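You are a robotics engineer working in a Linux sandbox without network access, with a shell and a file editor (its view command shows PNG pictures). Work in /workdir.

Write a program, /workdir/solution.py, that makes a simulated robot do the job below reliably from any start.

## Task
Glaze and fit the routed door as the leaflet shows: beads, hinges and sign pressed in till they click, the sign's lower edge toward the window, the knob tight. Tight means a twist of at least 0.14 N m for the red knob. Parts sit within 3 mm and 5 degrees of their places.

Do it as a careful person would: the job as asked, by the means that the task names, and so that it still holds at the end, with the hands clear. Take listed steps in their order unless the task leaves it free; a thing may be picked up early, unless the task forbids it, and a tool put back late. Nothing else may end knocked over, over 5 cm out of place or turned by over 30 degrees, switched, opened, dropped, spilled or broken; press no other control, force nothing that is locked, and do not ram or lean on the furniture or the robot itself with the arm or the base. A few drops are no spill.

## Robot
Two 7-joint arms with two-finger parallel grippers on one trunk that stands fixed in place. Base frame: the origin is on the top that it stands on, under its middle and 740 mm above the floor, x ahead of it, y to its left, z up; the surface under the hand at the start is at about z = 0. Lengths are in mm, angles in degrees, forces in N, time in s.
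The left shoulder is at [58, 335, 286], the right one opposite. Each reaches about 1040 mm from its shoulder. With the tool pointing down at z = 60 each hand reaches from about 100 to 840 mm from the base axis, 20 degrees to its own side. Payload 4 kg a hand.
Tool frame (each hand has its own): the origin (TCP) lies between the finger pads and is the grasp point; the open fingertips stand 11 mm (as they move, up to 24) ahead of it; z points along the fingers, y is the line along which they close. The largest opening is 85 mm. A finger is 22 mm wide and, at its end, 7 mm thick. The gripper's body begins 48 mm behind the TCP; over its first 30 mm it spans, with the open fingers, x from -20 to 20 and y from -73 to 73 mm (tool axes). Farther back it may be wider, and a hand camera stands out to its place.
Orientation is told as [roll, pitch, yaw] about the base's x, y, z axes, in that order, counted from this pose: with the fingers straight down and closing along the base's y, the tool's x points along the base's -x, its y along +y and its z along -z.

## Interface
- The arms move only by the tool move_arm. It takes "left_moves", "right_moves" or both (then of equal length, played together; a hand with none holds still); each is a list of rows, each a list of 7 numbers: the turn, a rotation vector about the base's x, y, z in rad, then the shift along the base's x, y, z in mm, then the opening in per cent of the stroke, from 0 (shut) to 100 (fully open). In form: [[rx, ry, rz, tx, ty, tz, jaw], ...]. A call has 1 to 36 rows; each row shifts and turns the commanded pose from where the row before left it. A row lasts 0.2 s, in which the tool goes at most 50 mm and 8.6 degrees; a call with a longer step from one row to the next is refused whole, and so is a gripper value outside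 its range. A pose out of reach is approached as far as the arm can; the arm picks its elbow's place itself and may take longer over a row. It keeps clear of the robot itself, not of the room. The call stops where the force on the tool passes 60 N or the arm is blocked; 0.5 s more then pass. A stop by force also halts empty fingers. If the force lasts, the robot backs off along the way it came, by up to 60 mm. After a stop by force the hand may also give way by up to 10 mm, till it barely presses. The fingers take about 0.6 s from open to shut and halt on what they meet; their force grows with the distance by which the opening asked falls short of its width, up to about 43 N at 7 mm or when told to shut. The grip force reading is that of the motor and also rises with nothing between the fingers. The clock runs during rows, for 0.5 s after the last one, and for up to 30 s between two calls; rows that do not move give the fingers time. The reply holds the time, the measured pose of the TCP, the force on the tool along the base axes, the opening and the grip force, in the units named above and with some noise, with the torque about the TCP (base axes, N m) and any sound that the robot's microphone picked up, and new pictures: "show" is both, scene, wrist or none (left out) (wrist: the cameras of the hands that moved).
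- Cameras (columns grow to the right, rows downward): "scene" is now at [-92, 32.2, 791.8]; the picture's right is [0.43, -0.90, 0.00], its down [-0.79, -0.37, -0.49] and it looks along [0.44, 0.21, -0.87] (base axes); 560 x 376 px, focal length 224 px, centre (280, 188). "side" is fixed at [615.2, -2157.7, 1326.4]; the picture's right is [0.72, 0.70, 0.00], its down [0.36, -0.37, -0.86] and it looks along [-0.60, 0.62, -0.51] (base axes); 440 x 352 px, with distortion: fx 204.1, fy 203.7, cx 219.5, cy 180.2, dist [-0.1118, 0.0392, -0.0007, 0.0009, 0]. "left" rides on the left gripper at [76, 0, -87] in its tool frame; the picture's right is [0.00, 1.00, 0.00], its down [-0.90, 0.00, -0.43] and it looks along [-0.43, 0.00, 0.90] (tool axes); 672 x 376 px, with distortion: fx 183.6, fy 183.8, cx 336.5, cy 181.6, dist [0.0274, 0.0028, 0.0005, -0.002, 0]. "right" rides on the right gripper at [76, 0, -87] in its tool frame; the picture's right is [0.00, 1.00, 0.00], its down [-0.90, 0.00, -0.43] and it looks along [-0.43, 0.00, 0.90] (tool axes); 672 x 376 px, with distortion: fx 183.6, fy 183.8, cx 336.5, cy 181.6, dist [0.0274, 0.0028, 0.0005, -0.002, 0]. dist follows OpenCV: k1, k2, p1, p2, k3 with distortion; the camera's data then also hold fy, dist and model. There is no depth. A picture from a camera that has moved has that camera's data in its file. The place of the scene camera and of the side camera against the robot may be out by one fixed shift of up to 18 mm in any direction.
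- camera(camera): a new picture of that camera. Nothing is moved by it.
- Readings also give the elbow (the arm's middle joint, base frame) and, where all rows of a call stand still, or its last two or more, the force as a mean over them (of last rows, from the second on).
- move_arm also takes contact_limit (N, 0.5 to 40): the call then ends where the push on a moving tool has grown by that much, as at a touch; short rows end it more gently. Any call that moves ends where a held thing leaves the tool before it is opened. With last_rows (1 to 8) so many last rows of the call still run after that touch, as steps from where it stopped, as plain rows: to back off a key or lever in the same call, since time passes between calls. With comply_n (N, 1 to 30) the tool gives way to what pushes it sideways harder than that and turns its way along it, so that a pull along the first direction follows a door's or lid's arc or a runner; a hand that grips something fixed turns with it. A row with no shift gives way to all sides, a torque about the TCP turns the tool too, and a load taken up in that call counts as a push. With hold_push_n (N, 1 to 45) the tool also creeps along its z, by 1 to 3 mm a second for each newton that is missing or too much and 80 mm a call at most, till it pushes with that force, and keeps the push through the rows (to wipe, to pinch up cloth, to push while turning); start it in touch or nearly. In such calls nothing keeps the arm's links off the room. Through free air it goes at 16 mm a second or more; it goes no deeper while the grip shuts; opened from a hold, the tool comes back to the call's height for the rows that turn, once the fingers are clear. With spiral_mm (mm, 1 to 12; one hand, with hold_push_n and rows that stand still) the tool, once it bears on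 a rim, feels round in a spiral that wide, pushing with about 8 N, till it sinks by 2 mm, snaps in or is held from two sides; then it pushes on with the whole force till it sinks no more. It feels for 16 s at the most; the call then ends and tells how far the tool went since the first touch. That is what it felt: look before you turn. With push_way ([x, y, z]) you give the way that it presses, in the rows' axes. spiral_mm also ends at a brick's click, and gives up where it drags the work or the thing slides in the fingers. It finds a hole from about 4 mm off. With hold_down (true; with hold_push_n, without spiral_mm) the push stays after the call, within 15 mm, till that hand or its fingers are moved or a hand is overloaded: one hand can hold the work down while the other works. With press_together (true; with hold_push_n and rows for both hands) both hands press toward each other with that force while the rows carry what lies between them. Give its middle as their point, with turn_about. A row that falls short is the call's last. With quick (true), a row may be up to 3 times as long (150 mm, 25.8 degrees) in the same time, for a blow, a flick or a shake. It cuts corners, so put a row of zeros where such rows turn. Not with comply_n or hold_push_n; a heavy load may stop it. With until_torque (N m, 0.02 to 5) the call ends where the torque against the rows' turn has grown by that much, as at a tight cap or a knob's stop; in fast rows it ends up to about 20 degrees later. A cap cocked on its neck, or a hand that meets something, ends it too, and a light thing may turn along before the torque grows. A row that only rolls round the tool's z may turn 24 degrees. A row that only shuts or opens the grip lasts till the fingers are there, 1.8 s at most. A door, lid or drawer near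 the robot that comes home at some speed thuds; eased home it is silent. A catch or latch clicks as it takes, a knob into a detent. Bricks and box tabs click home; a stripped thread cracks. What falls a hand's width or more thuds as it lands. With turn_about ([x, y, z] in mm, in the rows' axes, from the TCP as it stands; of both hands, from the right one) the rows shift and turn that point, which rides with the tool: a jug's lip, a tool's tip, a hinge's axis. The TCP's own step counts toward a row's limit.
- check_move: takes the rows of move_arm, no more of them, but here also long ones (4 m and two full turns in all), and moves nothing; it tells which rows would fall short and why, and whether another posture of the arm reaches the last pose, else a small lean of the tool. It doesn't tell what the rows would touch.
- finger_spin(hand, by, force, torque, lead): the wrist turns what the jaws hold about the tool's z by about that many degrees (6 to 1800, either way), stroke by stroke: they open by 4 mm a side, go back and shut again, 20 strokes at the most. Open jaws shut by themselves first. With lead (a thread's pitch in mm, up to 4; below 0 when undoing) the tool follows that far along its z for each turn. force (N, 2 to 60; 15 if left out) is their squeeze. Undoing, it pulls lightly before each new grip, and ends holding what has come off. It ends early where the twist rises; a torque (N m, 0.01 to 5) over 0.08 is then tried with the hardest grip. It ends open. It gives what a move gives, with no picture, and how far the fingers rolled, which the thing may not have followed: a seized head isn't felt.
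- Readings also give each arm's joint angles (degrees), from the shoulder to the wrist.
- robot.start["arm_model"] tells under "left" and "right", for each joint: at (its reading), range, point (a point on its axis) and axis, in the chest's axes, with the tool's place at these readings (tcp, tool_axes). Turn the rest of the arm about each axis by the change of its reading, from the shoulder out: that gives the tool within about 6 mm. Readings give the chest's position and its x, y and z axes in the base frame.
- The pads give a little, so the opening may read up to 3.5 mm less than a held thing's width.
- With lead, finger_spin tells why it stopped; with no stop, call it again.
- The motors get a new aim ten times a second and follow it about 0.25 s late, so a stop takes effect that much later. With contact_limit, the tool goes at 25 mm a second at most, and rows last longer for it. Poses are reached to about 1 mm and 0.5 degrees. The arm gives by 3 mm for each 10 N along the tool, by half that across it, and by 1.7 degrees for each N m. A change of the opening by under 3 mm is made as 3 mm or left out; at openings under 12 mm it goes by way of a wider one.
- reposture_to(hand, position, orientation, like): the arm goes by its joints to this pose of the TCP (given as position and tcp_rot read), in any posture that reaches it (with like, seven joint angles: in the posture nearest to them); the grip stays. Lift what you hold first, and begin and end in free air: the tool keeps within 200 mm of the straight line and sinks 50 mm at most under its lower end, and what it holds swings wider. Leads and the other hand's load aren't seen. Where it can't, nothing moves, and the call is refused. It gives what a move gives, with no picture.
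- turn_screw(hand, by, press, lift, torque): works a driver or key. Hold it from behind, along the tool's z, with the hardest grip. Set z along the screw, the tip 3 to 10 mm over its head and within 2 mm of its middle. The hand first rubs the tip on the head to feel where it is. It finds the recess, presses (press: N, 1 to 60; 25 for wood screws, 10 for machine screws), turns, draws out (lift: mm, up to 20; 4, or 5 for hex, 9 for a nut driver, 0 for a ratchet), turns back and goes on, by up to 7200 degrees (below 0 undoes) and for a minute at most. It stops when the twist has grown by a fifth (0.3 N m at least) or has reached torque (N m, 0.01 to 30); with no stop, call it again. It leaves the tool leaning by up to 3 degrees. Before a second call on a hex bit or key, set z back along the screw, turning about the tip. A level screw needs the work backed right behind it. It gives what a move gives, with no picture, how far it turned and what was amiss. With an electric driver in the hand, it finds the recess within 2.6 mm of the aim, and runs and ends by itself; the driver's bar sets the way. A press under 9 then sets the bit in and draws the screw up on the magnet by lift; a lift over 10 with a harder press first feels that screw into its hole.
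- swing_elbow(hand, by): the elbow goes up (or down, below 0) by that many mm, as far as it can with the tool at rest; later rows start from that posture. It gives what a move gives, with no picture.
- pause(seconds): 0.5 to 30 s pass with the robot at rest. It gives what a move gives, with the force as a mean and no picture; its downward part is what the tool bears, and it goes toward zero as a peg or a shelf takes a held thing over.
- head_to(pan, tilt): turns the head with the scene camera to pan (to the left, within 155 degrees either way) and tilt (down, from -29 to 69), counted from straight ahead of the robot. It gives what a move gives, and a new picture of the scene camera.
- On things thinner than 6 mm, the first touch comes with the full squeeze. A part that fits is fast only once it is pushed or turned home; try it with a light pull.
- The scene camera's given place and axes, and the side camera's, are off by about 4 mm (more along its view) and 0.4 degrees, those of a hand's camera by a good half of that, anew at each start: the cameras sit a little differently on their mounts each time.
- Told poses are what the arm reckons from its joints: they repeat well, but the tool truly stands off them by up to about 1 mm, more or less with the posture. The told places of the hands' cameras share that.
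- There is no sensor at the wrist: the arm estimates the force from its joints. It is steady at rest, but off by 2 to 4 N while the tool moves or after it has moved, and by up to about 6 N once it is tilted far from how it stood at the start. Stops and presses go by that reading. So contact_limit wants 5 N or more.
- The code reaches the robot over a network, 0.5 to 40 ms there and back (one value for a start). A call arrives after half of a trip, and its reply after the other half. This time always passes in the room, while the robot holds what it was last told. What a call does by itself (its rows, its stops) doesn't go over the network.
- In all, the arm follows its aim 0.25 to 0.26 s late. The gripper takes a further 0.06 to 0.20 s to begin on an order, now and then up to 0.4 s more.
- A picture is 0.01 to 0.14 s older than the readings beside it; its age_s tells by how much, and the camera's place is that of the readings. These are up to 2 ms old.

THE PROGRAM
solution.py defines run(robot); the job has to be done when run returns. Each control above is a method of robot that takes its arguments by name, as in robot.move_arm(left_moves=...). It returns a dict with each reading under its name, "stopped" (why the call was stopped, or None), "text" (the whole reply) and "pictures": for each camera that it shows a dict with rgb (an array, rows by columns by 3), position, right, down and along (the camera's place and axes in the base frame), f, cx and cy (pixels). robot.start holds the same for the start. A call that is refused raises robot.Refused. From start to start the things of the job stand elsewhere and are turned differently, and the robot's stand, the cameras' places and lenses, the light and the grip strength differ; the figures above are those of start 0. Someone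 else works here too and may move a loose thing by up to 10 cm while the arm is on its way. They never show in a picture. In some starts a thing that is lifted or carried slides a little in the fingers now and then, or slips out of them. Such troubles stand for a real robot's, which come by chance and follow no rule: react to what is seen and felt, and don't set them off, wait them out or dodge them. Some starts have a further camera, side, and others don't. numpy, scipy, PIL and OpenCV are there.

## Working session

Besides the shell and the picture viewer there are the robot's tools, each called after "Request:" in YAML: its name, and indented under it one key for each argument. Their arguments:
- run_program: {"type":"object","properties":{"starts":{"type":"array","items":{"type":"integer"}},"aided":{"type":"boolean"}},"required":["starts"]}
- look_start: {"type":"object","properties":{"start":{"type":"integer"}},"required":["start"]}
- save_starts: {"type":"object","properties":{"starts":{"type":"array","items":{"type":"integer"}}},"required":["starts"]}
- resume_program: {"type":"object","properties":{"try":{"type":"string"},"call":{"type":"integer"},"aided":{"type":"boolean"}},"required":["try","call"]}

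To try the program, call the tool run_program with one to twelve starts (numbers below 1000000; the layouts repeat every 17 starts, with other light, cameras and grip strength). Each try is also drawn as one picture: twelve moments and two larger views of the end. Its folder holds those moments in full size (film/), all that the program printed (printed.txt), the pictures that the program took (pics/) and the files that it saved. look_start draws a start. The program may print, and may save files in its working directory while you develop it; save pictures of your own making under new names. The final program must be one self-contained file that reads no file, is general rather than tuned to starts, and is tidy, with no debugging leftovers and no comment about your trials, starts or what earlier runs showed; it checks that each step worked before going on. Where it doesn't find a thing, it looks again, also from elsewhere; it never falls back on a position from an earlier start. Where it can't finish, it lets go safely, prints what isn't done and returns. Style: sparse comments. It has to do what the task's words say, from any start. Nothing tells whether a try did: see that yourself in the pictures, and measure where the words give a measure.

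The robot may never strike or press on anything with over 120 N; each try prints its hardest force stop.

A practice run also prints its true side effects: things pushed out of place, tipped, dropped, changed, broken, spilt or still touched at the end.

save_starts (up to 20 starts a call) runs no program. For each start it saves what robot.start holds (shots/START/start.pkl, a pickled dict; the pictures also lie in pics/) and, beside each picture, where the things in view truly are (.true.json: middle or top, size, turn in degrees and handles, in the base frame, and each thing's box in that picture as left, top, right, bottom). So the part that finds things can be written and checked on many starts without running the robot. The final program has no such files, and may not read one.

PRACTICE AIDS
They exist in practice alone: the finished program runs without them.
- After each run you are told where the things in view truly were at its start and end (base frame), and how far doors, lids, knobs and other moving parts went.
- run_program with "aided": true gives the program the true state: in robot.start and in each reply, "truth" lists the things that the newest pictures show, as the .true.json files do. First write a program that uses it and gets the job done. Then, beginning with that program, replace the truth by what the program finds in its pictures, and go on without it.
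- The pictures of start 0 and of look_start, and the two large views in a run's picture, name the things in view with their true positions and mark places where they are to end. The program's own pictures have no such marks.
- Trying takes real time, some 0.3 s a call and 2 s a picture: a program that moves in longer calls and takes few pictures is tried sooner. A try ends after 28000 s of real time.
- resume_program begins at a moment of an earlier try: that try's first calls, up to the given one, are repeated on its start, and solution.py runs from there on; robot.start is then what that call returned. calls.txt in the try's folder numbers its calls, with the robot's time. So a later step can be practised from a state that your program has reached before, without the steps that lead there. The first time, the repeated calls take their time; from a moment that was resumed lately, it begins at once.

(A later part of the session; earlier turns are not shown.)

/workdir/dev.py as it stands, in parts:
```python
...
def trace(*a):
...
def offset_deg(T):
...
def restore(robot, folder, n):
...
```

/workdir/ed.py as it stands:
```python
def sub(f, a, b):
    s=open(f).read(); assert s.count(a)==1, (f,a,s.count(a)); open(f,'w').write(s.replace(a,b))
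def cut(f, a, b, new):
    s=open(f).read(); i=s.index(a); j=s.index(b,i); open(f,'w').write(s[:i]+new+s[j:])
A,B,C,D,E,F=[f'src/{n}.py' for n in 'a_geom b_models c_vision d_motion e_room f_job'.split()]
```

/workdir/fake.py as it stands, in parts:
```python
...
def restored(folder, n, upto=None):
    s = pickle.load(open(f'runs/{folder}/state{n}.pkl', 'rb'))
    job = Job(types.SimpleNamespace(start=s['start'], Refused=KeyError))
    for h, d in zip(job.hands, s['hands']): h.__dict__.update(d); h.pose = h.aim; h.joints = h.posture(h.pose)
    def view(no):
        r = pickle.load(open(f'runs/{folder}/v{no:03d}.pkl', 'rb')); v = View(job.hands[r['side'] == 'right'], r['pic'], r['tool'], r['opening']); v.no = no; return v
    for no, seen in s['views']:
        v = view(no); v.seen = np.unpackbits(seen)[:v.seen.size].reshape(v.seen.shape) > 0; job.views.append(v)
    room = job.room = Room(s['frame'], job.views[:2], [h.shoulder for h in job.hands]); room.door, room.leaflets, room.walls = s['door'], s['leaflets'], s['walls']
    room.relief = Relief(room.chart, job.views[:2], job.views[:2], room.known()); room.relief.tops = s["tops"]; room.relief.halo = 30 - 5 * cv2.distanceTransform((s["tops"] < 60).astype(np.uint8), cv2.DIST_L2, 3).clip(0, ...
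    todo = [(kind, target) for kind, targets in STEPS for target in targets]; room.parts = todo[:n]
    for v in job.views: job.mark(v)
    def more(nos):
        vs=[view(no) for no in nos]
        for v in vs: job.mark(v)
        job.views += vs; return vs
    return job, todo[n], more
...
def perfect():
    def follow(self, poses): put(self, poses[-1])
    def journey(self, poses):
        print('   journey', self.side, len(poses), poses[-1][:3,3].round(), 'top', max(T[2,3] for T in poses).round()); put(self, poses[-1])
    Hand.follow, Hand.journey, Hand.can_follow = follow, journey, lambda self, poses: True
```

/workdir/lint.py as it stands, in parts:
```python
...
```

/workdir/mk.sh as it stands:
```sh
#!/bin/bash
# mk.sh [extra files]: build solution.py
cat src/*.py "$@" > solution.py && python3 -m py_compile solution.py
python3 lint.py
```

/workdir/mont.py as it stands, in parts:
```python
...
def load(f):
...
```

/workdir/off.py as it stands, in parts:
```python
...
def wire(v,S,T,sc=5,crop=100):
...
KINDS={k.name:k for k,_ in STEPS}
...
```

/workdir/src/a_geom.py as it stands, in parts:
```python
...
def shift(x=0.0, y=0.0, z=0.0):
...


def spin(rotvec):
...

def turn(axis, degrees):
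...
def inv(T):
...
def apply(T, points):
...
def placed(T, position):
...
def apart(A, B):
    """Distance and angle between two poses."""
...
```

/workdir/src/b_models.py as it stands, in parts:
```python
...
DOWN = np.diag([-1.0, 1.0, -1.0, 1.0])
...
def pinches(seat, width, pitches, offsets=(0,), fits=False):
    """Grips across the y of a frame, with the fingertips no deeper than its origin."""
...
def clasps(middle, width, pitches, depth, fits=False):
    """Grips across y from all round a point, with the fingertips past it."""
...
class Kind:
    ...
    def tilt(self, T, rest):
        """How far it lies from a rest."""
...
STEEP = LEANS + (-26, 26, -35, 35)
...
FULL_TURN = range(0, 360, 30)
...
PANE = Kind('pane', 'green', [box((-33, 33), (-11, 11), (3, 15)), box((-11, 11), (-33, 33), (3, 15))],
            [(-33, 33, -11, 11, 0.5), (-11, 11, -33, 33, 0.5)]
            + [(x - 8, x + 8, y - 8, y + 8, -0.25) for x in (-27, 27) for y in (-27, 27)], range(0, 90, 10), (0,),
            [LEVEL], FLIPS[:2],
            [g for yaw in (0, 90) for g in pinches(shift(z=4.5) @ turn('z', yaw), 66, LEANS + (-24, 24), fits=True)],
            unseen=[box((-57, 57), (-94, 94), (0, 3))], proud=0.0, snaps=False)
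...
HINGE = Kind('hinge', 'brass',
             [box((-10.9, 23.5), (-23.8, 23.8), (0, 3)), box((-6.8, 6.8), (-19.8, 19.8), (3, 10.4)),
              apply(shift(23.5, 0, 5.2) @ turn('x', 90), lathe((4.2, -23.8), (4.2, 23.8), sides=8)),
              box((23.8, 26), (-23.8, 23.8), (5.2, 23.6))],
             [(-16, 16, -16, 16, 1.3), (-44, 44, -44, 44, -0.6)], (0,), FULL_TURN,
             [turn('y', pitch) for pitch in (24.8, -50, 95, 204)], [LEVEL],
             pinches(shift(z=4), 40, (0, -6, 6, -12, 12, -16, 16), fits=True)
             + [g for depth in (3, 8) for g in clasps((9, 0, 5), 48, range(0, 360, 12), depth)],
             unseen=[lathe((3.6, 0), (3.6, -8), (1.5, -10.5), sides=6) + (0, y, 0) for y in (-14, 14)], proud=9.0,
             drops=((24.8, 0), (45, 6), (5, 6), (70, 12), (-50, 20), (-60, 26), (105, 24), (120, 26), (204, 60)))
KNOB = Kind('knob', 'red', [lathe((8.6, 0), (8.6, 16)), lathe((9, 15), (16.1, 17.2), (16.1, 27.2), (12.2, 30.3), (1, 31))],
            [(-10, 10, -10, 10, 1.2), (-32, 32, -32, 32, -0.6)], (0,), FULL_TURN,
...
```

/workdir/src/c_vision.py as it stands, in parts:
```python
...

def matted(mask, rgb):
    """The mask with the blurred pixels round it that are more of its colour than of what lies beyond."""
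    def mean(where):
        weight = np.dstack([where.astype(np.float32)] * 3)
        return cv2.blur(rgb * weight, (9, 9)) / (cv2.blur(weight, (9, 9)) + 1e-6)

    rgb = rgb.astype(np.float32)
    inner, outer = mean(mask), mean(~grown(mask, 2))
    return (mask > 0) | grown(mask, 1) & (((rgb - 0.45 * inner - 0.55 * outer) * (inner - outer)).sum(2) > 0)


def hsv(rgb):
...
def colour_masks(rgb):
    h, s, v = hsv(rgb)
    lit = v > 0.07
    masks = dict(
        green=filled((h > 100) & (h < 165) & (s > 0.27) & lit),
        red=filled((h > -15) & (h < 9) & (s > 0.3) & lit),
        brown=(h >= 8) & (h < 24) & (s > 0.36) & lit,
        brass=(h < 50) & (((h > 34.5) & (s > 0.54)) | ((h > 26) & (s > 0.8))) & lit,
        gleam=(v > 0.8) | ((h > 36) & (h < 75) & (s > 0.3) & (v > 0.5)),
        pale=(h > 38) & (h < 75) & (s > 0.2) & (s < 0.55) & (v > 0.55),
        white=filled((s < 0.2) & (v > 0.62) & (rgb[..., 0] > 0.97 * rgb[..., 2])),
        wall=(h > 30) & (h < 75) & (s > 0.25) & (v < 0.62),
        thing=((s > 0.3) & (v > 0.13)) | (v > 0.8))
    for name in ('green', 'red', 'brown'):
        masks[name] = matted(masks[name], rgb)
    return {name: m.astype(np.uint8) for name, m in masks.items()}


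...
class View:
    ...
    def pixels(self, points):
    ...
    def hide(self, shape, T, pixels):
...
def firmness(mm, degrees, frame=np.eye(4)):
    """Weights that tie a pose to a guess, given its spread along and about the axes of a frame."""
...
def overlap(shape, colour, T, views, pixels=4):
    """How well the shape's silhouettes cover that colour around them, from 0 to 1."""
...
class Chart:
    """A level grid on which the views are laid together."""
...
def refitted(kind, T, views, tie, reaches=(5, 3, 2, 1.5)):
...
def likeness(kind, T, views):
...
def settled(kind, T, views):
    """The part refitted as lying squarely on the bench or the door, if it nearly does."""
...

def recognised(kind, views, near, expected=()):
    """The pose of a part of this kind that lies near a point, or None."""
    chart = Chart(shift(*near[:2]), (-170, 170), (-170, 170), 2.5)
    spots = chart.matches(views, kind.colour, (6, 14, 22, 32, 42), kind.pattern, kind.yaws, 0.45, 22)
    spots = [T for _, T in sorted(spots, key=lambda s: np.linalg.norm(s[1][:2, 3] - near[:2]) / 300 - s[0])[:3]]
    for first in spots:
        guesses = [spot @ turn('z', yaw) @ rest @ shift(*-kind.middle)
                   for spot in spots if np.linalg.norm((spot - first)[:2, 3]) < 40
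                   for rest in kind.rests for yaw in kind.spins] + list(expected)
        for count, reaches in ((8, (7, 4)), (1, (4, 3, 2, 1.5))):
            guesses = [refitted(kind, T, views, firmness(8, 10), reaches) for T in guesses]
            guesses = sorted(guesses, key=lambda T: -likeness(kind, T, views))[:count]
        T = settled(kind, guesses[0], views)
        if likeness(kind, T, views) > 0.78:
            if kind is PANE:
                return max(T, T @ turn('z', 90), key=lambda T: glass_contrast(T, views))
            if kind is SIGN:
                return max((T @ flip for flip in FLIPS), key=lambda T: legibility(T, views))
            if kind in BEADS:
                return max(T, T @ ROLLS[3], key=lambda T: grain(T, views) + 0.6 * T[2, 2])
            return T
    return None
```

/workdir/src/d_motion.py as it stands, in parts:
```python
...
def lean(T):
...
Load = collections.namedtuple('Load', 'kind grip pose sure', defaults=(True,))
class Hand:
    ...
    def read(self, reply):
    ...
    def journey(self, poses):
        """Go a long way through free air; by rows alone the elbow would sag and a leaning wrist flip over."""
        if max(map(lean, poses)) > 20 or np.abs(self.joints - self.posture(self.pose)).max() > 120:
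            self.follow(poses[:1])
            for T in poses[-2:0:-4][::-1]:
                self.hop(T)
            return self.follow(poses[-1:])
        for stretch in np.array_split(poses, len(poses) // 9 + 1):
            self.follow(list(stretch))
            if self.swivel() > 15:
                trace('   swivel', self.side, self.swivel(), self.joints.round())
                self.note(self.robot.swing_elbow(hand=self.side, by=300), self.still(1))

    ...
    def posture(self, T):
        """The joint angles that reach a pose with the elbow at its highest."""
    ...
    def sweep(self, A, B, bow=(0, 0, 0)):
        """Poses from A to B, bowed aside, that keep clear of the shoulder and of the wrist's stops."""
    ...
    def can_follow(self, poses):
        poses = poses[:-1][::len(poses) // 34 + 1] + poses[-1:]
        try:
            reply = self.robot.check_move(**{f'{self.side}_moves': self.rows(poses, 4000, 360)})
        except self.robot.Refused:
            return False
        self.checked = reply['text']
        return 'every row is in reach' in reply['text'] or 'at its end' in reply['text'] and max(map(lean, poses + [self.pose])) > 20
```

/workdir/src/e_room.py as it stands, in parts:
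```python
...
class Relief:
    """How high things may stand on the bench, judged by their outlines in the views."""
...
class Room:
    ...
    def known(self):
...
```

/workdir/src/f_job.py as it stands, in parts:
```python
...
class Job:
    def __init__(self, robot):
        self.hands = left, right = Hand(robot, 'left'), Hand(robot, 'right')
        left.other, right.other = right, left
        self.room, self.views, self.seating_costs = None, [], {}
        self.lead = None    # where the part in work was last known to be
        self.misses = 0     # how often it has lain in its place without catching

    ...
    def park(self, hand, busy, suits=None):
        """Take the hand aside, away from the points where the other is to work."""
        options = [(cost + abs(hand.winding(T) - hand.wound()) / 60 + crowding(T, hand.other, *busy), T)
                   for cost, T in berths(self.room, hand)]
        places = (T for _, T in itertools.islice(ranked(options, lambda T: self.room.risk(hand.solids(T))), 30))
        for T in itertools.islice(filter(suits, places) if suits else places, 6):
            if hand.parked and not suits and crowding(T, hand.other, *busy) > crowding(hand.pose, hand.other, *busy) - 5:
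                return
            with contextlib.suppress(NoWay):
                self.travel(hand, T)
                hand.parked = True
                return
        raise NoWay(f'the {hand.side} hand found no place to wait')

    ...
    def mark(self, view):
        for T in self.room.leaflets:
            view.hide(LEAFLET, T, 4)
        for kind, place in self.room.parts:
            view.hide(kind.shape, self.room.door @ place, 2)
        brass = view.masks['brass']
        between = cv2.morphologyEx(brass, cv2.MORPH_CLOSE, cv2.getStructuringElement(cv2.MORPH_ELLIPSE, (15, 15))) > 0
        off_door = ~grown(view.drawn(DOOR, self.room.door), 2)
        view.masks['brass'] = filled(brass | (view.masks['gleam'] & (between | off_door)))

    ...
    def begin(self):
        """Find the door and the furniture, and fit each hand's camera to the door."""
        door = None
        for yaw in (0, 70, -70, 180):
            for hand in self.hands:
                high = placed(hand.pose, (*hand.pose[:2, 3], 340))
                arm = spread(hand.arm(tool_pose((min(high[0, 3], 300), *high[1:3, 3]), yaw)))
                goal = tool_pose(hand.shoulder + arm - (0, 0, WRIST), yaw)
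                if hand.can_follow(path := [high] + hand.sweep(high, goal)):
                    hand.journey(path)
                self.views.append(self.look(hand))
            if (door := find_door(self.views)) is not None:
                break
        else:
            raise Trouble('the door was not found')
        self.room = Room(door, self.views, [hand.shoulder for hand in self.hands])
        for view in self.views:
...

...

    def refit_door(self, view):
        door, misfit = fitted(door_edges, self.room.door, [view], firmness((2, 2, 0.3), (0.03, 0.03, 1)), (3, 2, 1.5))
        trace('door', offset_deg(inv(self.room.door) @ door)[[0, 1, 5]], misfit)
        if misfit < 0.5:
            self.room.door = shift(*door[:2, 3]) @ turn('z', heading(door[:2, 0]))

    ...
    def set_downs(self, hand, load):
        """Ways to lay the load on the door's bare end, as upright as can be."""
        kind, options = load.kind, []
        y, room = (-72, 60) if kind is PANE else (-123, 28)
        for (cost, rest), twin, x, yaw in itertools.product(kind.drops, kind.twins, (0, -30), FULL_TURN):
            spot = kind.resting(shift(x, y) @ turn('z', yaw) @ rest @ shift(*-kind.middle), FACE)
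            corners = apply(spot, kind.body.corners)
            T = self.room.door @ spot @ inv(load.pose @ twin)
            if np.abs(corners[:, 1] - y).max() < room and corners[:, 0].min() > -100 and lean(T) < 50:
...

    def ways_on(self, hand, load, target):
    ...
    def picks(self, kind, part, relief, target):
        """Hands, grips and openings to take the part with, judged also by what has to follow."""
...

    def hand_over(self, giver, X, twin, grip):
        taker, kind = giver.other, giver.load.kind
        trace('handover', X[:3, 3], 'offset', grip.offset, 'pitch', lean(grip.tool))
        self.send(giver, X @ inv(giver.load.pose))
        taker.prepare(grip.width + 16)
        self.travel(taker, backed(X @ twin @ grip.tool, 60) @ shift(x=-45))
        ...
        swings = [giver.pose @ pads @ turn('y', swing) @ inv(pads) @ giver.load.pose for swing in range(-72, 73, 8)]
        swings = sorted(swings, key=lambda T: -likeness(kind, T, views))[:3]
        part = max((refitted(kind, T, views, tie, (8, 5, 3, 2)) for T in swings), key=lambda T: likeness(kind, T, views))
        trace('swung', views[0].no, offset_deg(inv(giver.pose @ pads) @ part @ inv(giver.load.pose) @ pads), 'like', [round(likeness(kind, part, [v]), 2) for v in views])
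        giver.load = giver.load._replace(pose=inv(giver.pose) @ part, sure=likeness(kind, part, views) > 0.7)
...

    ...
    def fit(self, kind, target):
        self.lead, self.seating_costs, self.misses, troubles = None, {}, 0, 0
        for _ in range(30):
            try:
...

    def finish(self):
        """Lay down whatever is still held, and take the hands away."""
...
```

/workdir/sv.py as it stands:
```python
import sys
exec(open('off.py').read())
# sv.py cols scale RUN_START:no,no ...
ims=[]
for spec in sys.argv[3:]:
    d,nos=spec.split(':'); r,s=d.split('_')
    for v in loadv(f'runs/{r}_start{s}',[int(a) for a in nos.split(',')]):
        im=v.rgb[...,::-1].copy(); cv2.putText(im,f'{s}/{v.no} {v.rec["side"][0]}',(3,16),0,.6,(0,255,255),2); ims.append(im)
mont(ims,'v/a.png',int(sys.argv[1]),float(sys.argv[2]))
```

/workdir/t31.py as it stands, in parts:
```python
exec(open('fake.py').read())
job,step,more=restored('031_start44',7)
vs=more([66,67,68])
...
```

```bash
cd /workdir && cat > e.py <<'E'
from ed import *
sub(C,"""        brass=(h < 50) & (((h > 34.5) & (s > 0.54)) | ((h > 26) & (s > 0.8))) & lit,""",
"""        brass=(h > 26) & (h < 95) & (s > np.select([h < 34.5, h < 50], [0.8, 0.54], 0.6)) & lit,""")
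sub(F,"""        for kind, place in self.room.parts:
            view.hide(kind.shape, self.room.door @ place, 2)
        brass = view.masks['brass']
        between = cv2.morphologyEx(brass, cv2.MORPH_CLOSE, cv2.getStructuringElement(cv2.MORPH_ELLIPSE, (15, 15))) > 0
""","""        for kind, place in self.room.parts:
            if kind is HINGE or self.kind is not HINGE:     # brass is told well from the parts that it may lie on
                view.hide(kind.shape, self.room.door @ place, 2)
        brass = view.masks['brass']
        between = cv2.morphologyEx(cv2.morphologyEx(brass, cv2.MORPH_OPEN, disc(3)), cv2.MORPH_CLOSE, disc(15)) > 0
""")
sub(C,"""def matted(""","""def disc(pixels):
    return cv2.getStructuringElement(cv2.MORPH_ELLIPSE, (pixels, pixels))


def matted(""")
sub(F,"""    def refit_door(self, view):
""","""    def refit_door(self, view):
        for kind, place in self.room.parts:
            view.hide(kind.shape, self.room.door @ place, 2)
""")
sub(F,"""        self.lead = None    # where the part in work was last known to be
""","""        self.kind = None    # of the part in work
        self.lead = None    # where it was last known to be
""")
sub(F,"""        self.lead, self.seating_costs, self.misses, troubles = None, {}, 0, 0
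""","""        self.kind, self.lead, self.seating_costs, self.misses, troubles = kind, None, {}, 0, 0
""")
# swing scoring
sub(F,"""        swings = sorted(swings, key=lambda T: -likeness(kind, T, views))[:3]
        part = max((refitted(kind, T, views, tie, (8, 5, 3, 2)) for T in swings), key=lambda T: likeness(kind, T, views))
""","""        swings = sorted(swings, key=agreement)[-3:]
        part = max((refitted(kind, T, views, tie, (8, 5, 3, 2)) for T in swings), key=agreement)
""")
sub(F,"""    def hand_over(self, giver, X, twin, grip):
""","""    def hand_over(self, giver, X, twin, grip):
        def agreement(T):
            return sum(likeness(kind, T, [view]) for view in views)

""")
# contorted starts
sub(D,"""        if max(map(lean, poses)) > 20 or np.abs(self.joints - self.posture(self.pose)).max() > 120:
""","""        if self.needs_hops(poses):
""")
sub(D,"""    def journey(self, poses):
""","""    def needs_hops(self, poses):
        \"\"\"By rows alone, a leaning wrist would flip over and an arm in an odd posture would stay in it.\"\"\"
        odd = self.joints[1] < -10 or np.abs(self.joints - self.posture(self.pose)).max() > 120
        return odd or max(map(lean, poses + [self.pose])) > 20

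    def journey(self, poses):
""")
sub(D,"""Go a long way through free air; by rows alone the elbow would sag and a leaning wrist flip over.""","""Go a long way through free air, and keep the elbow up.""")
sub(D,"""'at its end' in reply['text'] and max(map(lean, poses + [self.pose])) > 20""","""'at its end' in reply['text'] and self.needs_hops(poses)""")
sub(F,"""                if hand.can_follow(path := [high] + hand.sweep(high, goal)):
                    hand.journey(path)
""","""                with contextlib.suppress(NoWay):
                    if hand.can_follow(path := [high] + hand.sweep(high, goal)):
                        hand.journey(path)
""")
sub('fake.py',"room.parts = todo[:n]\n","room.parts = todo[:n]; job.kind=todo[n][0]\n")
E
python3 e.py && sed -i 's/range(300)//; s/^job,step,more/job,step,more/' t31.py && python3 t31.py
```

```text
2.3356287479400635 [ 17.87 -69.11  34.1  -39.46   1.21  24.27] 0.8847297297297297
4.770830869674683
[ 17.96 -69.11  34.05 -39.32   0.96  24.4 ] 0.8879544221378187 [379.95 150.99  36.79]
[ 17.87 -69.15  34.17 -39.42   1.21  24.38] 0.8865267433987813 [379.89 150.94  36.85]
[ 17.88 -69.16  34.1  -39.54   1.21  24.29] 0.8861821626742455 [379.91 150.91  36.77]
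[ 17.88 -69.13  34.09 -39.43   1.17  24.38] 0.8855364632661344 [379.9  150.96  36.78]
[ 17.88 -69.1   34.1  -39.38   1.17  24.32] 0.8852969024753145 [379.91 150.97  36.8 ]
```

View /workdir/v/a.png

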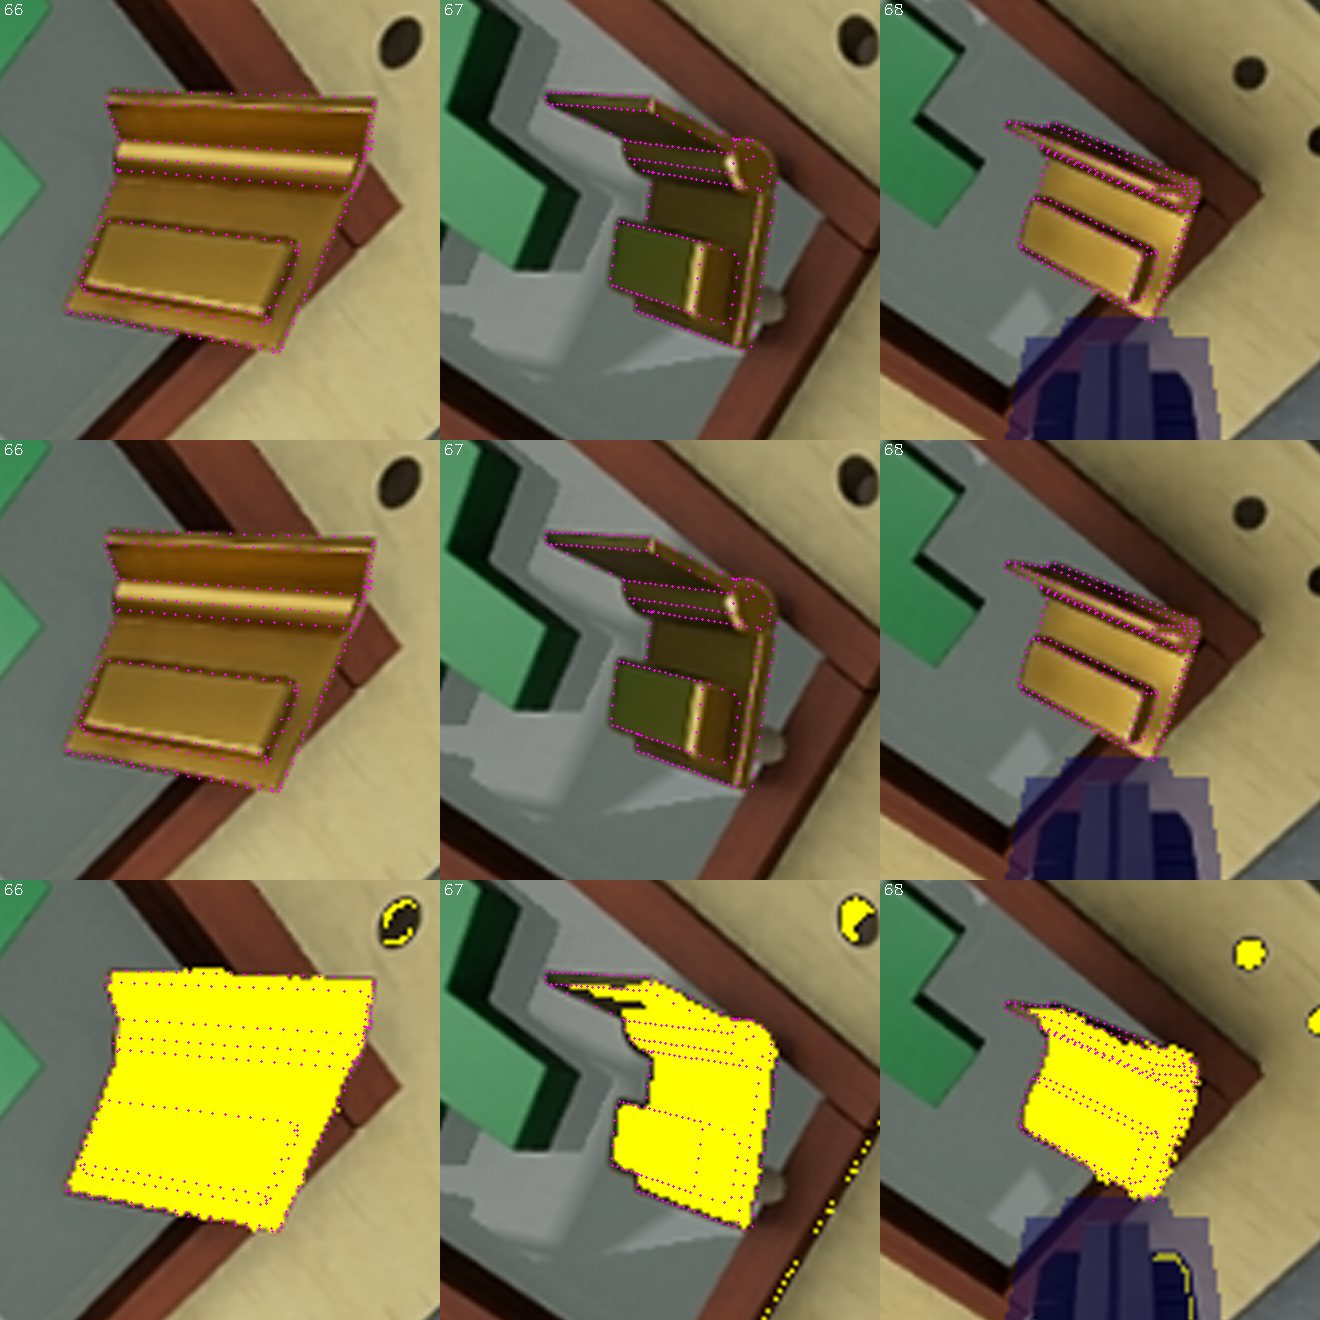

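```bash
cd /workdir && cat > e.py <<'E'
from ed import *
sub(B,"""             + [g for depth in (3, 8) for g in clasps((9, 0, 5), 48, range(0, 360, 12), depth)],
""","""             + [g for depth in (3, 8) for g in clasps((9, 0, 5), 48, range(0, 360, 12), depth)]
             + [g._replace(cost=g.cost + 10) for y, z, roll in ((0, 13, 0), (-14, 21, 90), (14, 21, -90))
                for g in pinches(shift(24.9, y, z) @ turn('x', roll) @ turn('z', 90), 2.2, STEEP)],
""")
sub(F,"""        kind, options = load.kind, []
        y, room = (-72, 60) if kind is PANE else (-123, 28)
        for (cost, rest), twin, x, yaw in itertools.product(kind.drops, kind.twins, (0, -30), FULL_TURN):
""","""        kind, options = load.kind, []
        y, room = (-72, 60) if kind is PANE else (-123, 28)
        askew = [placed(turn(axis, tilt) @ DOWN @ load.pose, (0, 0, 0)) for axis in 'xy' for tilt in range(-45, 46, 15)]
        drops = kind.drops + [(70 + min(kind.tilt(T, rest) for rest in kind.rests), T) for T in askew]
        for (cost, rest), twin, x, yaw in itertools.product(drops, kind.twins, (0, -30), FULL_TURN):
""")
sub(C,"""        guesses = [spot @ turn('z', yaw) @ rest @ shift(*-kind.middle)
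                   for spot in spots if np.linalg.norm((spot - first)[:2, 3]) < 40
                   for rest in kind.rests for yaw in kind.spins] + list(expected)
        for count, reaches in ((8, (7, 4)), (1, (4, 3, 2, 1.5))):
            guesses = [refitted(kind, T, views, firmness(8, 10), reaches) for T in guesses]
            guesses = sorted(guesses, key=lambda T: -likeness(kind, T, views))[:count]
        T = settled(kind, guesses[0], views)
""","""        guesses = [spot @ turn('z', yaw) @ rest @ shift(*-kind.middle)
                   for spot in spots if np.linalg.norm((spot - first)[:2, 3]) < 40
                   for rest in kind.rests for yaw in kind.spins]
        T = best_fit(kind, guesses + list(expected), views)
        if kind is HINGE and 0.6 < likeness(kind, T, views) < 0.88:     # it may lean on something or stand on end
            tumbles = Rotation.create_group('I').as_rotvec()
            T = best_fit(kind, [T] + [shift(*apply(T, kind.middle)) @ spin(tumble) @ turn('x', 20) @ shift(*-kind.middle)
                                      for tumble in tumbles], views)
        T = settled(kind, T, views)
""")
sub(C,"""def recognised(""","""def best_fit(kind, guesses, views):
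    for count, reaches in ((8, (7, 4)), (1, (4, 3, 2, 1.5))):
        guesses = [refitted(kind, T, views, firmness(8, 10), reaches) for T in guesses]
        guesses = sorted(guesses, key=lambda T: -likeness(kind, T, views))[:count]
    return guesses[0]


def recognised(""")
E
python3 e.py && cat > t33.py <<'E'
exec(open('fake.py').read())
job,(kind,target),more=restored('031_start44',7); perfect()
for n in range(82,112,3):
    vs=more([n,n+1,n+2]); t=time.time()
    T=recognised(HINGE,vs,np.array([374,148,12.])); print(n, round(time.time()-t,1), offset_deg(inv(job.room.door)@T), round(likeness(HINGE,T,vs),2))
    S=best_fit(kind,[shift(*apply(T, kind.middle)+(3,-3,4)) @ spin(tumble) @ turn('x', 20) @ shift(*-kind.middle) for tumble in Rotation.create_group('I').as_rotvec()],vs); print('    tumbles only', np.round(apart(S,T),1))
part=T
relief = Relief(Chart(shift(*part[:2, 3]), (-180, 180), (-180, 180), 2.5), vs, job.views, job.room.known() + [(kind.body, part)])
t=time.time()
for cost,hand,p,grip,op in itertools.islice(job.picks(kind,part,relief,target),6):
    print(round(cost,1),hand.side,grip.width,op,round(lean(p@grip.tool)))
    for c,act in itertools.islice(job.ways_on(hand,Load(kind,grip,inv(grip.tool)),target),1):
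        T=act.args[1]; print('    ',round(c,1),round(lean(T)), (T@inv(grip.tool))[2,:3])
print(time.time()-t)
# swung bead
job,(kind,target),more=restored('031_start35',3)
h=job.hands[1]; r=pickle.load(open('runs/031_start35/v031.pkl','rb'))
g=[g for g in kind.grips if g.width==17][0]
for sw in (-70,-55,55,70):
    pads=shift(z=20); load=Load(kind,g,pads@turn('y',sw)@inv(pads)@r['load'][1],False)
    for c,act in itertools.islice(job.ways_on(h,load,target),1):
        T=act.args[1]; print(sw,round(c,1),round(lean(T)), (T@load.pose)[2,:3])
E
python3 t33.py
```

```text
82 2.2 [ 17.9  -69.3   33.66 -39.65   3.25  23.76] 0.9
    tumbles only [0.3 2. ]
85 2.2 [ 18.1  -69.36  34.11 -39.8    0.99  24.05] 0.88
    tumbles only [0.2 0.5]
88 2.1 [ 18.5  -69.41  33.65 -39.17  -0.84  24.71] 0.89
    tumbles only [0.2 0.8]
91 2.3 [ 18.16 -69.44  34.2  -39.89   0.59  24.41] 0.88
    tumbles only [0.5 4. ]
94 2.5 [ 18.1  -69.36  34.17 -39.48   0.52  24.18] 0.89
    tumbles only [0.1 0.6]
97 1.9 [ 18.29 -69.25  33.74 -39.25  -0.42  24.55] 0.89
    tumbles only [0.3 1.4]
100 1.8 [ 18.19 -69.19  34.04 -39.57   1.04  24.07] 0.88
    tumbles only [0.2 0.4]
103 1.8 [ 18.05 -69.37  33.89 -39.56   0.83  24.26] 0.88
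    tumbles only [0.7 4.6]
106 1.8 [ 18.2  -69.42  34.21 -40.14   0.67  23.97] 0.89
    tumbles only [0.1 0.2]
109 1.9 [ 18.67 -69.69  33.39 -38.03  -2.61  25.27] 0.89
    tumbles only [0.9 3.7]
57.3 left 2.2 16.2 26
     43.3 27 [-0.42 -0.    0.91]
57.4 left 2.2 16.2 26
     43.3 27 [-0.42 -0.    0.91]
57.5 left 2.2 16.2 32
     42.9 25 [-0.42 -0.    0.91]
58.6 left 2.2 16.2 32
     42.9 25 [-0.42 -0.    0.91]
58.9 left 2.2 16.2 20
     44.1 30 [-0.42 -0.    0.91]
59.2 left 2.2 16.2 20
     44.1 30 [-0.42 -0.    0.91]
2.1340527534484863
-70 150.3 45 [0.52 0.86 0.  ]
-55 137.9 45 [0.28 0.96 0.  ]
55 123.0 45 [-0.07  1.    0.  ]
70 138.0 45 [-0.33  0.95  0.  ]
```

```bash
cd /workdir && sed -i 's/room.parts = todo\[:n\]$/room.parts = todo[:n]; job.kind = todo[n][0]/' dev.py && cat > b1.py <<'E'
def run(robot):
    job, todo = restore(robot, '031_start44', 7)
    for h in job.hands: h.aim = h.pose
    job.hands[0].jaw = 0.0; job.hands[0].parked = False
    job.fit(*todo[0])
    job.finish(); trace('END')
E
./mk.sh dev.py b1.py; sed -n '478,482p' runs/031_start44/calls.txt
```

```text
478 706.6 s check_move
479 708.3 s move_arm
480 709.0 s move_arm
481 713.3 s check_move
482 716.0 s move_arm
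```

Request:
resume_program:
  try: "031_start44"
  call: 480

```text
start 44: the program crashed; ended at 1375 s after 479 calls; force stops 0; side effects: none; picture: runs/032_start44/film.png
truly, at the start (base frame, mm): window pane middle [343.0, 481.0, 22.0], turned -2.0 degrees; long glazing bead middle [286.0, 29.0, 6.0], turned -176.0 degrees; long glazing bead middle [177.0, 287.0, 6.0], turned 80.0 degrees; short glazing bead middle [475.0, -188.0, 6.0], turned 82.0 degrees; short glazing bead middle [421.0, -64.0, 6.0], turned -41.0 degrees; first aid sign middle [275.0, -65.0, 6.0], turned -150.0 degrees; knock-in hinge middle [339.0, 594.0, 13.0], turned 11.0 degrees; knock-in hinge middle [536.0, 638.0, 19.0], turned 94.0 degrees; red knob middle [168.0, -143.0, 16.0], turned 33.0 degrees; pane rest middle [343.0, 481.0, 7.0], turned -2.0 degrees; routed door frame middle [350.0, 210.0, 21.0], turned -90.0 degrees; hinge block middle [455.0, 635.0, 8.0], turned -79.0 degrees; leaflet middle [616.0, 256.0, 133.0], turned -86.0 degrees; end board middle [360.0, -266.0, 46.0], turned -90.0 degrees; end board middle [360.0, -310.0, 46.0], turned -90.0 degrees
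truly, at the end (base frame, mm): window pane middle [350.0, 211.0, 21.0], turned 90.0 degrees; long glazing bead middle [402.0, 211.0, 25.0], turned 90.0 degrees; long glazing bead middle [297.0, 211.0, 25.0], turned -90.0 degrees; short glazing bead middle [349.0, 300.0, 25.0], turned -90.0 degrees; short glazing bead middle [349.0, 121.0, 25.0], turned 90.0 degrees; first aid sign middle [349.0, 334.0, 27.0], turned -90.0 degrees; knock-in hinge middle [436.0, 296.0, 31.0], turned -91.0 degrees; knock-in hinge middle [344.0, 87.0, 37.0], turned -90.0 degrees; red knob middle [168.0, -143.0, 16.0], turned 33.0 degrees; routed door frame middle [349.0, 211.0, 21.0], turned -90.0 degrees; guard rail middle [245.0, -680.0, 6.0], turned 0.0 degrees; leaflet middle [616.0, 256.0, 133.0], turned -86.0 degrees; guard rail middle [200.0, -585.0, 6.0], turned 0.0 degrees; plain side middle [360.0, -486.0, 41.0], turned 180.0 degrees; guard rail middle [200.0, -775.0, 6.0], turned 0.0 degrees; hinge side middle [360.0, -435.0, 47.0], turned 180.0 degrees
Traceback (most recent call last):
  File "solution.py", line 1895, in run
    job.fit(*todo[0])
    ~~~~~~~^^^^^^^^^^
  File "solution.py", line 1868, in _fit2
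    return _fit(self, kind, target)
  File "solution.py", line 1779, in fit
    if self.advance(kind, target):
       ~~~~~~~~~~~~^^^^^^^^^^^^^^
  File "solution.py", line 1767, in advance
    hand = self.fetch(kind, part, views, target)
  File "solution.py", line 1520, in fetch
    self.grasp(hand, kind, part, grip, [self.look(hand)], firmness((2, 2, 0.2), (0.2, 0.2, 2), inv(part)))
    ~~~~~~~~~~^^^^^^^^^^^^^^^^^^^^^^^^^^^^^^^^^^^^^^^^^^^^^^^^^^^^^^^^^^^^^^^^^^^^^^^^^^^^^^^^^^^^^^^^^^^^
  File "solution.py", line 1558, in grasp
    raise Trouble(f'the {kind.name} has moved')
<run_path>.Trouble: the hinge has moved
```

```bash
cd /workdir && cat runs/032_start44/trace.txt | grep -v swivel | cut -c1-200 | head -34; python3 sv.py 2 1 032_44:507,508,509,510
```

```text
[0 0s cpu3 w16] STEP 7 hinge
[43 763s cpu11 w17] found hinge [ 313.02 -529.45   38.49] [ 51.07 -57.73  83.38] like 0.81 [510, 511, 512] 
[43 763s cpu13 w17] pick right cost 102.50 lean 11.04 offset 0 fits False 62
[47 771s cpu13 w17] pregrasp 513 [-0.43  0.06  0.06 -0.02  0.   -0.12] like 0.07 0.07
[47 771s cpu13 w17] TROUBLE the hinge has moved
[88 823s cpu28 w18] found hinge [ 314.04 -785.66    5.67] [ 97.51 -97.63  46.45] like 0.78 [523, 524, 525] 
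[88 823s cpu29 w18] pick right cost 122.26 lean 33.75 offset 0 fits False 62
[96 838s cpu30 w19] pregrasp 526 [-2.41 -1.65  1.58  0.69  0.03  1.08] like 0.69 0.76
[98 841s cpu30 w19] met [0.24 0.3  9.9 ]
[99 842s cpu30 w19] TROUBLE a finger met something beside the hinge
[144 906s cpu50 w20] found hinge [ 416.64 -357.1    39.44] [-56.42 -49.01 -82.85] like 0.78 [536, 537, 538] 
[144 906s cpu52 w20] pick right cost 101.88 lean 7.39 offset 0 fits False 62
[147 912s cpu52 w20] pregrasp 539 [ 0.87  0.55  0.13 -0.25 -0.05  1.92] like 0.73 0.74
[149 915s cpu52 w20] met [ 0.24  0.56 26.08]
[150 916s cpu52 w20] TROUBLE a finger met something beside the hinge
[180 960s cpu67 w22] found hinge [ 363.51 -524.01   76.94] [ -29.5   -91.62 -125.52] like 0.86 [546, 547, 548] 
[180 960s cpu68 w22] pick right cost 88.02 lean 45.34 offset 0 fits False 16.20
[187 973s cpu68 w22] pregrasp 549 [ 4.49  2.46  4.93  0.17  0.12 -0.12] like 0.53 0.66
[187 973s cpu68 w22] TROUBLE the hinge has moved
[208 996s cpu77 w22] found hinge [ 313.   -800.18   31.79] [-47.05  45.01  80.84] like 0.80 [553, 554, 555] 
[208 996s cpu79 w22] pick right cost 83.45 lean 1.51 offset 0 fits False 62
[212 1006s cpu79 w23] pregrasp 556 [-0.29  0.02  0.   -0.   -0.   -0.11] like 0.09 0.09
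[212 1006s cpu79 w23] TROUBLE the hinge has moved
[252 1057s cpu94 w24] found hinge [ 415.29 -859.07   79.28] [ 71.18 -72.72  68.36] like 0.86 [566, 567, 568] 
[252 1057s cpu96 w24] pick right cost 78.81 lean 9.52 offset 0 fits False 62
[256 1066s cpu96 w24] pregrasp 569 [-1.66  1.3   0.25 -0.21 -0.04 -1.38] like 0.45 0.46
[256 1066s cpu96 w24] TROUBLE the hinge has moved
[265 1074s cpu99 w24] found hinge [ 395.99 -867.08   29.19] [-124.16  124.67    4.93] like 0.80 [570, 571, 572] 
[265 1074s cpu100 w24] pick right cost 112.96 lean 30.92 offset 0 fits False 62
[271 1085s cpu100 w25] pregrasp 573 [ 0.22 -0.2   0.13  0.25 -0.   -0.42] like 0.78 0.78
[273 1088s cpu100 w25] met [-0.9   0.19 19.64]
[274 1089s cpu100 w25] TROUBLE a finger met something beside the hinge
[286 1102s cpu104 w25] found hinge [ 355.57 -881.68   31.67] [125.66 125.72  -2.63] like 0.80 [574, 575, 576] 
[286 1102s cpu105 w25] pick right cost 128.33 lean 9.23 offset 0 fits False 62
```

View /workdir/v/a.png

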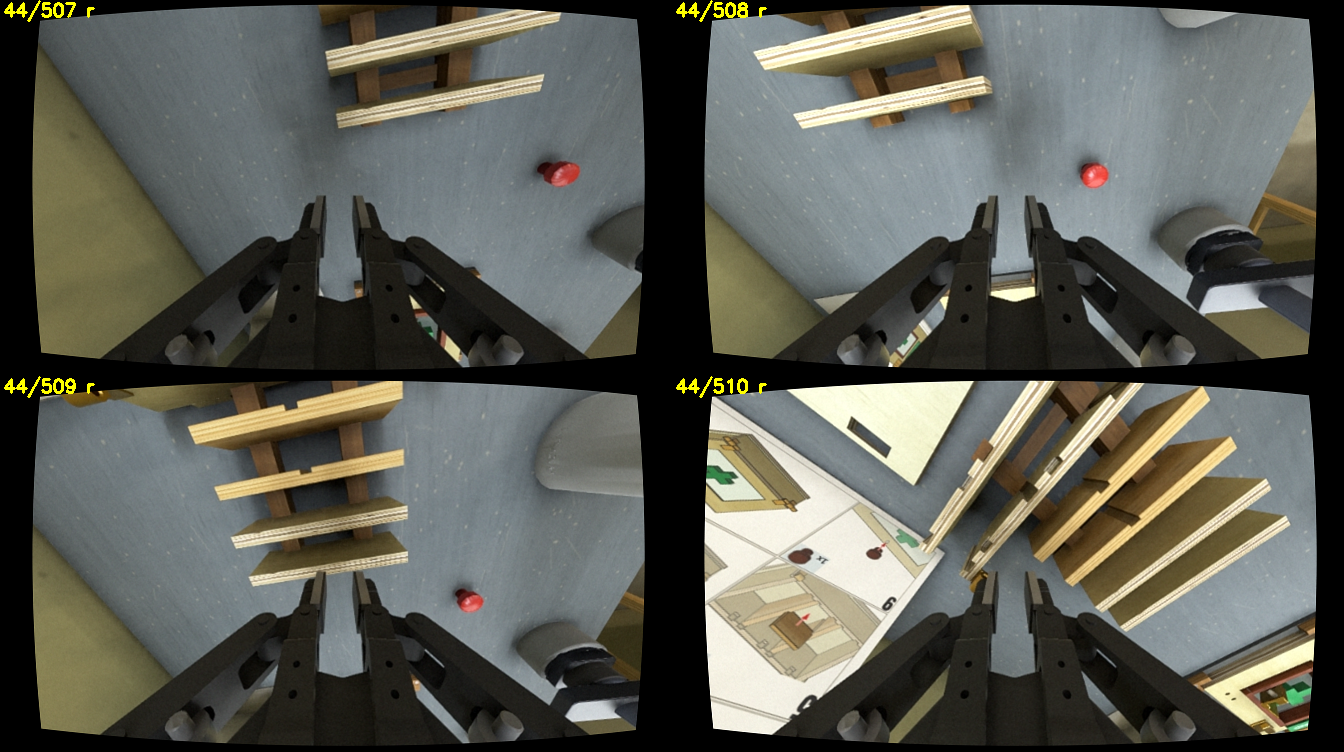

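```bash
cd /workdir && cat runs/032_start44/trace.txt | grep -v swivel | cut -c1-160 | tail -n +35 | grep -v "pregrasp\|pick"; cat > t34.py <<'E'
exec(open('fake.py').read())
import re
def founds(run):
    n=None
    for l in open(f'runs/{run}/trace.txt'):
        if m:=re.search(r'STEP (\d)',l): n=int(m[1])
        if m:=re.search(r'found (\w[\w ]*?) \[(.*?)\] \[(.*?)\] like (\S+) \[(.*?)\]',l):
            T=shift(*map(float,m[2].split()))@spin(np.radians(list(map(float,m[3].split())))); yield n,KINDS[m[1]],T,float(m[4]),eval('['+m[5]+']')
if __name__=='__main__':
  res=collections.defaultdict(list)
  for run in sorted(glob.glob('runs/031_*')+glob.glob('runs/032_*')):
    run=run[5:]; last=None
    for n,kind,T,like,nos in founds(run):
        if n!=last: job,_,more=restored(run,n); last=n
        vs=more(nos)
        a,b=overlap(kind.shape,kind.colour,T,vs,4),overlap(kind.shape,kind.colour,T,vs,12)
        per=min(likeness(kind,T,[v]) for v in vs)
        res[kind.name+run[:3]].append((round(b,2),round(a,2),round(per,2),run[-2:]))
  for k,v in sorted(res.items()): print(k,len(v),[tuple(map(lambda x: x if isinstance(x,str) else float(x),r)) for r in sorted(v)[:14 if 'hinge' in k else 3]])
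E
python3 t34.py
```

```text
[291 1112s cpu105 w25] met [-0.48  0.12 11.44]
[292 1113s cpu105 w25] TROUBLE a finger met something beside the hinge
[408 1280s cpu159 w29] found hinge [367.07 141.57  33.93] [-40.54   3.7   23.94] like 0.88 [606, 607, 608] 
[418 1300s cpu161 w29] shut 2.30 off [ 0.18  0.12 -0.38]
[418 1300s cpu161 w29] set down
[438 1322s cpu165 w30] found hinge [333.73  87.96  34.16] [ 0.12 24.8  -0.55] like 0.93 [610, 611, 612] 
[443 1332s cpu165 w30] TROUBLE the hinge has moved
[452 1341s cpu169 w30] found hinge [333.05  87.83  34.16] [ 0.07 24.8  -0.3 ] like 0.94 [614, 615, 616] 
[455 1346s cpu169 w30] TROUBLE the hinge has moved
[464 1355s cpu173 w31] found hinge [333.08  87.75  34.16] [ 0.07 24.8  -0.3 ] like 0.94 [618, 619, 620] 
[467 1361s cpu173 w31] TROUBLE the hinge has moved
[476 1370s cpu177 w31] found hinge [333.01  87.94  34.16] [ 0.04 24.8  -0.19] like 0.94 [622, 623, 624] 
[479 1375s cpu178 w31] TROUBLE the hinge has movedTraceback (most recent call last):
  File "/workdir/t34.py", line 14, in <module>
    if n!=last: job,_,more=restored(run,n); last=n
                           ~~~~~~~~^^^^^^^
  File "<string>", line 10, in restored
  File "<string>", line 8, in view
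FileNotFoundError: [Errno 2] No such file or directory: 'runs/032_start44/v001.pkl'
```

```bash
cd /workdir && grep -a "pregrasp\|pick" runs/032_start44/trace.txt | tail -8 | cut -c1-160; cp -n runs/031_start44/v0[0-5]*.pkl runs/032_start44/; cat > t35.py <<'E'
exec(open('fake.py').read())
job,step,more=restored('032_start44',7)
vs=more([613,617])
T=shift(333.05,87.83,34.16)@spin(np.radians([0.07,24.8,-0.3]))
rows=[np.hstack([wire(v,HINGE.shape,T,5,120) for v in vs])]
print([likeness(HINGE,T,[v]) for v in vs])
h,s,val=hsv(vs[0].rgb*vs[0].hand.gains); c=vs[0].pixels(apply(T,HINGE.middle)).round().astype(int)
sl=np.s_[c[1]-20:c[1]+20:3,c[0]-35:c[0]+10:10]
print(np.array([[f'{a:.0f}/{b*100:.0f}/{d*100:.0f}' for a,b,d in zip(*r)] for r in zip(h[sl],s[sl],val[sl])]))
for v in vs: v.rgb=v.rgb.copy(); v.rgb[v.masks['brass']>0]=(255,0,0)
rows.append(np.hstack([wire(v,HINGE.shape,T,5,120) for v in vs]))
cv2.imwrite('v/a.png',np.vstack(rows))
E
python3 t35.py; python3 t34.py
```

```text
[438 1322s cpu165 w30] pick left cost 2.00 lean 18.80 offset 0 fits True 54
[443 1332s cpu165 w30] pregrasp 613 [ 2.18 -0.19 -0.63 -0.47 -0.03 -1.34] like 0.58 0.62
[452 1341s cpu169 w30] pick left cost 1.51 lean 18.80 offset 0 fits True 54
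[455 1346s cpu169 w30] pregrasp 617 [ 3.04 -0.5  -0.92  0.03 -0.01  0.14] like 0.56 0.62
[464 1355s cpu173 w31] pick left cost 1.50 lean 18.80 offset 0 fits True 54
[467 1361s cpu173 w31] pregrasp 621 [ 2.95 -1.34 -0.95  0.52 -0.02  1.67] like 0.55 0.62
[476 1370s cpu177 w31] pick left cost 1.50 lean 18.80 offset 0 fits True 54
[479 1375s cpu178 w31] pregrasp 625 [ 2.73 -1.02 -0.87  0.4   0.01  1.41] like 0.57 0.63
[np.float64(0.5646140503035559), np.float64(0.5637082601054482)]
[['17/58/33' '45/51/18' '44/46/24' '44/57/18' '46/61/17']
 ['15/59/34' '40/55/15' '43/63/14' '41/88/9' '42/85/10']
 ['15/62/36' '40/72/19' '40/80/23' '38/82/23' '38/83/23']
 ['15/62/37' '38/79/25' '39/88/26' '38/89/26' '38/92/25']
 ['16/61/39' '39/88/33' '39/83/36' '38/82/36' '39/83/38']
 ['14/60/42' '40/64/52' '39/81/48' '42/81/44' '42/75/54']
 ['15/59/45' '42/56/45' '41/63/83' '47/50/102' '47/51/103']
 ['15/59/47' '42/56/50' '42/65/82' '45/57/100' '45/56/101']
 ['15/59/50' '43/54/54' '41/67/71' '42/65/85' '42/64/87']
 ['15/60/52' '47/50/52' '32/89/34' '34/88/38' '34/87/38']
 ['15/61/54' '46/45/48' '40/55/59' '38/49/61' '38/50/63']
 ['16/62/55' '43/40/45' '56/20/103' '54/13/103' '54/15/103']
 ['15/62/55' '42/40/50' '55/12/103' '51/9/103' '53/10/103']
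 ['16/61/54' '39/53/44' '47/5/103' '38/3/103' '43/5/103']]
hinge031 34 [(0.55, 0.59, 0.39, '44'), (0.59, 0.68, 0.49, '44'), (0.6, 0.68, 0.56, '44'), (0.61, 0.69, 0.57, '44'), (0.64, 0.67, 0.49, '44'), (0.65, 0.66, 0.49, '44'), (0.65, 0.66, 0.5, '44'), (0.71, 0.73, 0.54, '44'), (0.77, 0.78, 0.6, '44'), (0.88, 0.88, 0.86, '28'), (0.89, 0.89, 0.84, '28'), (0.89, 0.89, 0.85, '44'), (0.89, 0.89, 0.86, '40'), (0.89, 0.89, 0.87, '40')]
hinge032 13 [(0.57, 0.78, 0.76, '44'), (0.58, 0.8, 0.0, '44'), (0.6, 0.81, 0.0, '44'), (0.62, 0.8, 0.73, '44'), (0.62, 0.8, 0.78, '44'), (0.69, 0.78, 0.7, '44'), (0.71, 0.86, 0.0, '44'), (0.71, 0.86, 0.0, '44'), (0.88, 0.88, 0.83, '44'), (0.93, 0.93, 0.92, '44'), (0.94, 0.94, 0.91, '44'), (0.94, 0.94, 0.92, '44'), (0.94, 0.94, 0.92, '44')]
knob031 10 [(0.95, 0.95, 0.94, '29'), (0.95, 0.95, 0.95, '49'), (0.96, 0.96, 0.94, '36')]
long bead031 24 [(0.93, 0.93, 0.9, '39'), (0.93, 0.93, 0.92, '49'), (0.93, 0.96, 0.94, '20')]
pane031 11 [(0.8, 0.8, 0.57, '28'), (0.84, 0.84, 0.65, '40'), (0.85, 0.85, 0.68, '17')]
short bead031 24 [(0.89, 0.89, 0.89, '29'), (0.94, 0.94, 0.94, '39'), (0.94, 0.94, 0.94, '49')]
sign031 10 [(0.97, 0.97, 0.94, '28'), (0.97, 0.97, 0.95, '29'), (0.97, 0.97, 0.96, '17')]
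```

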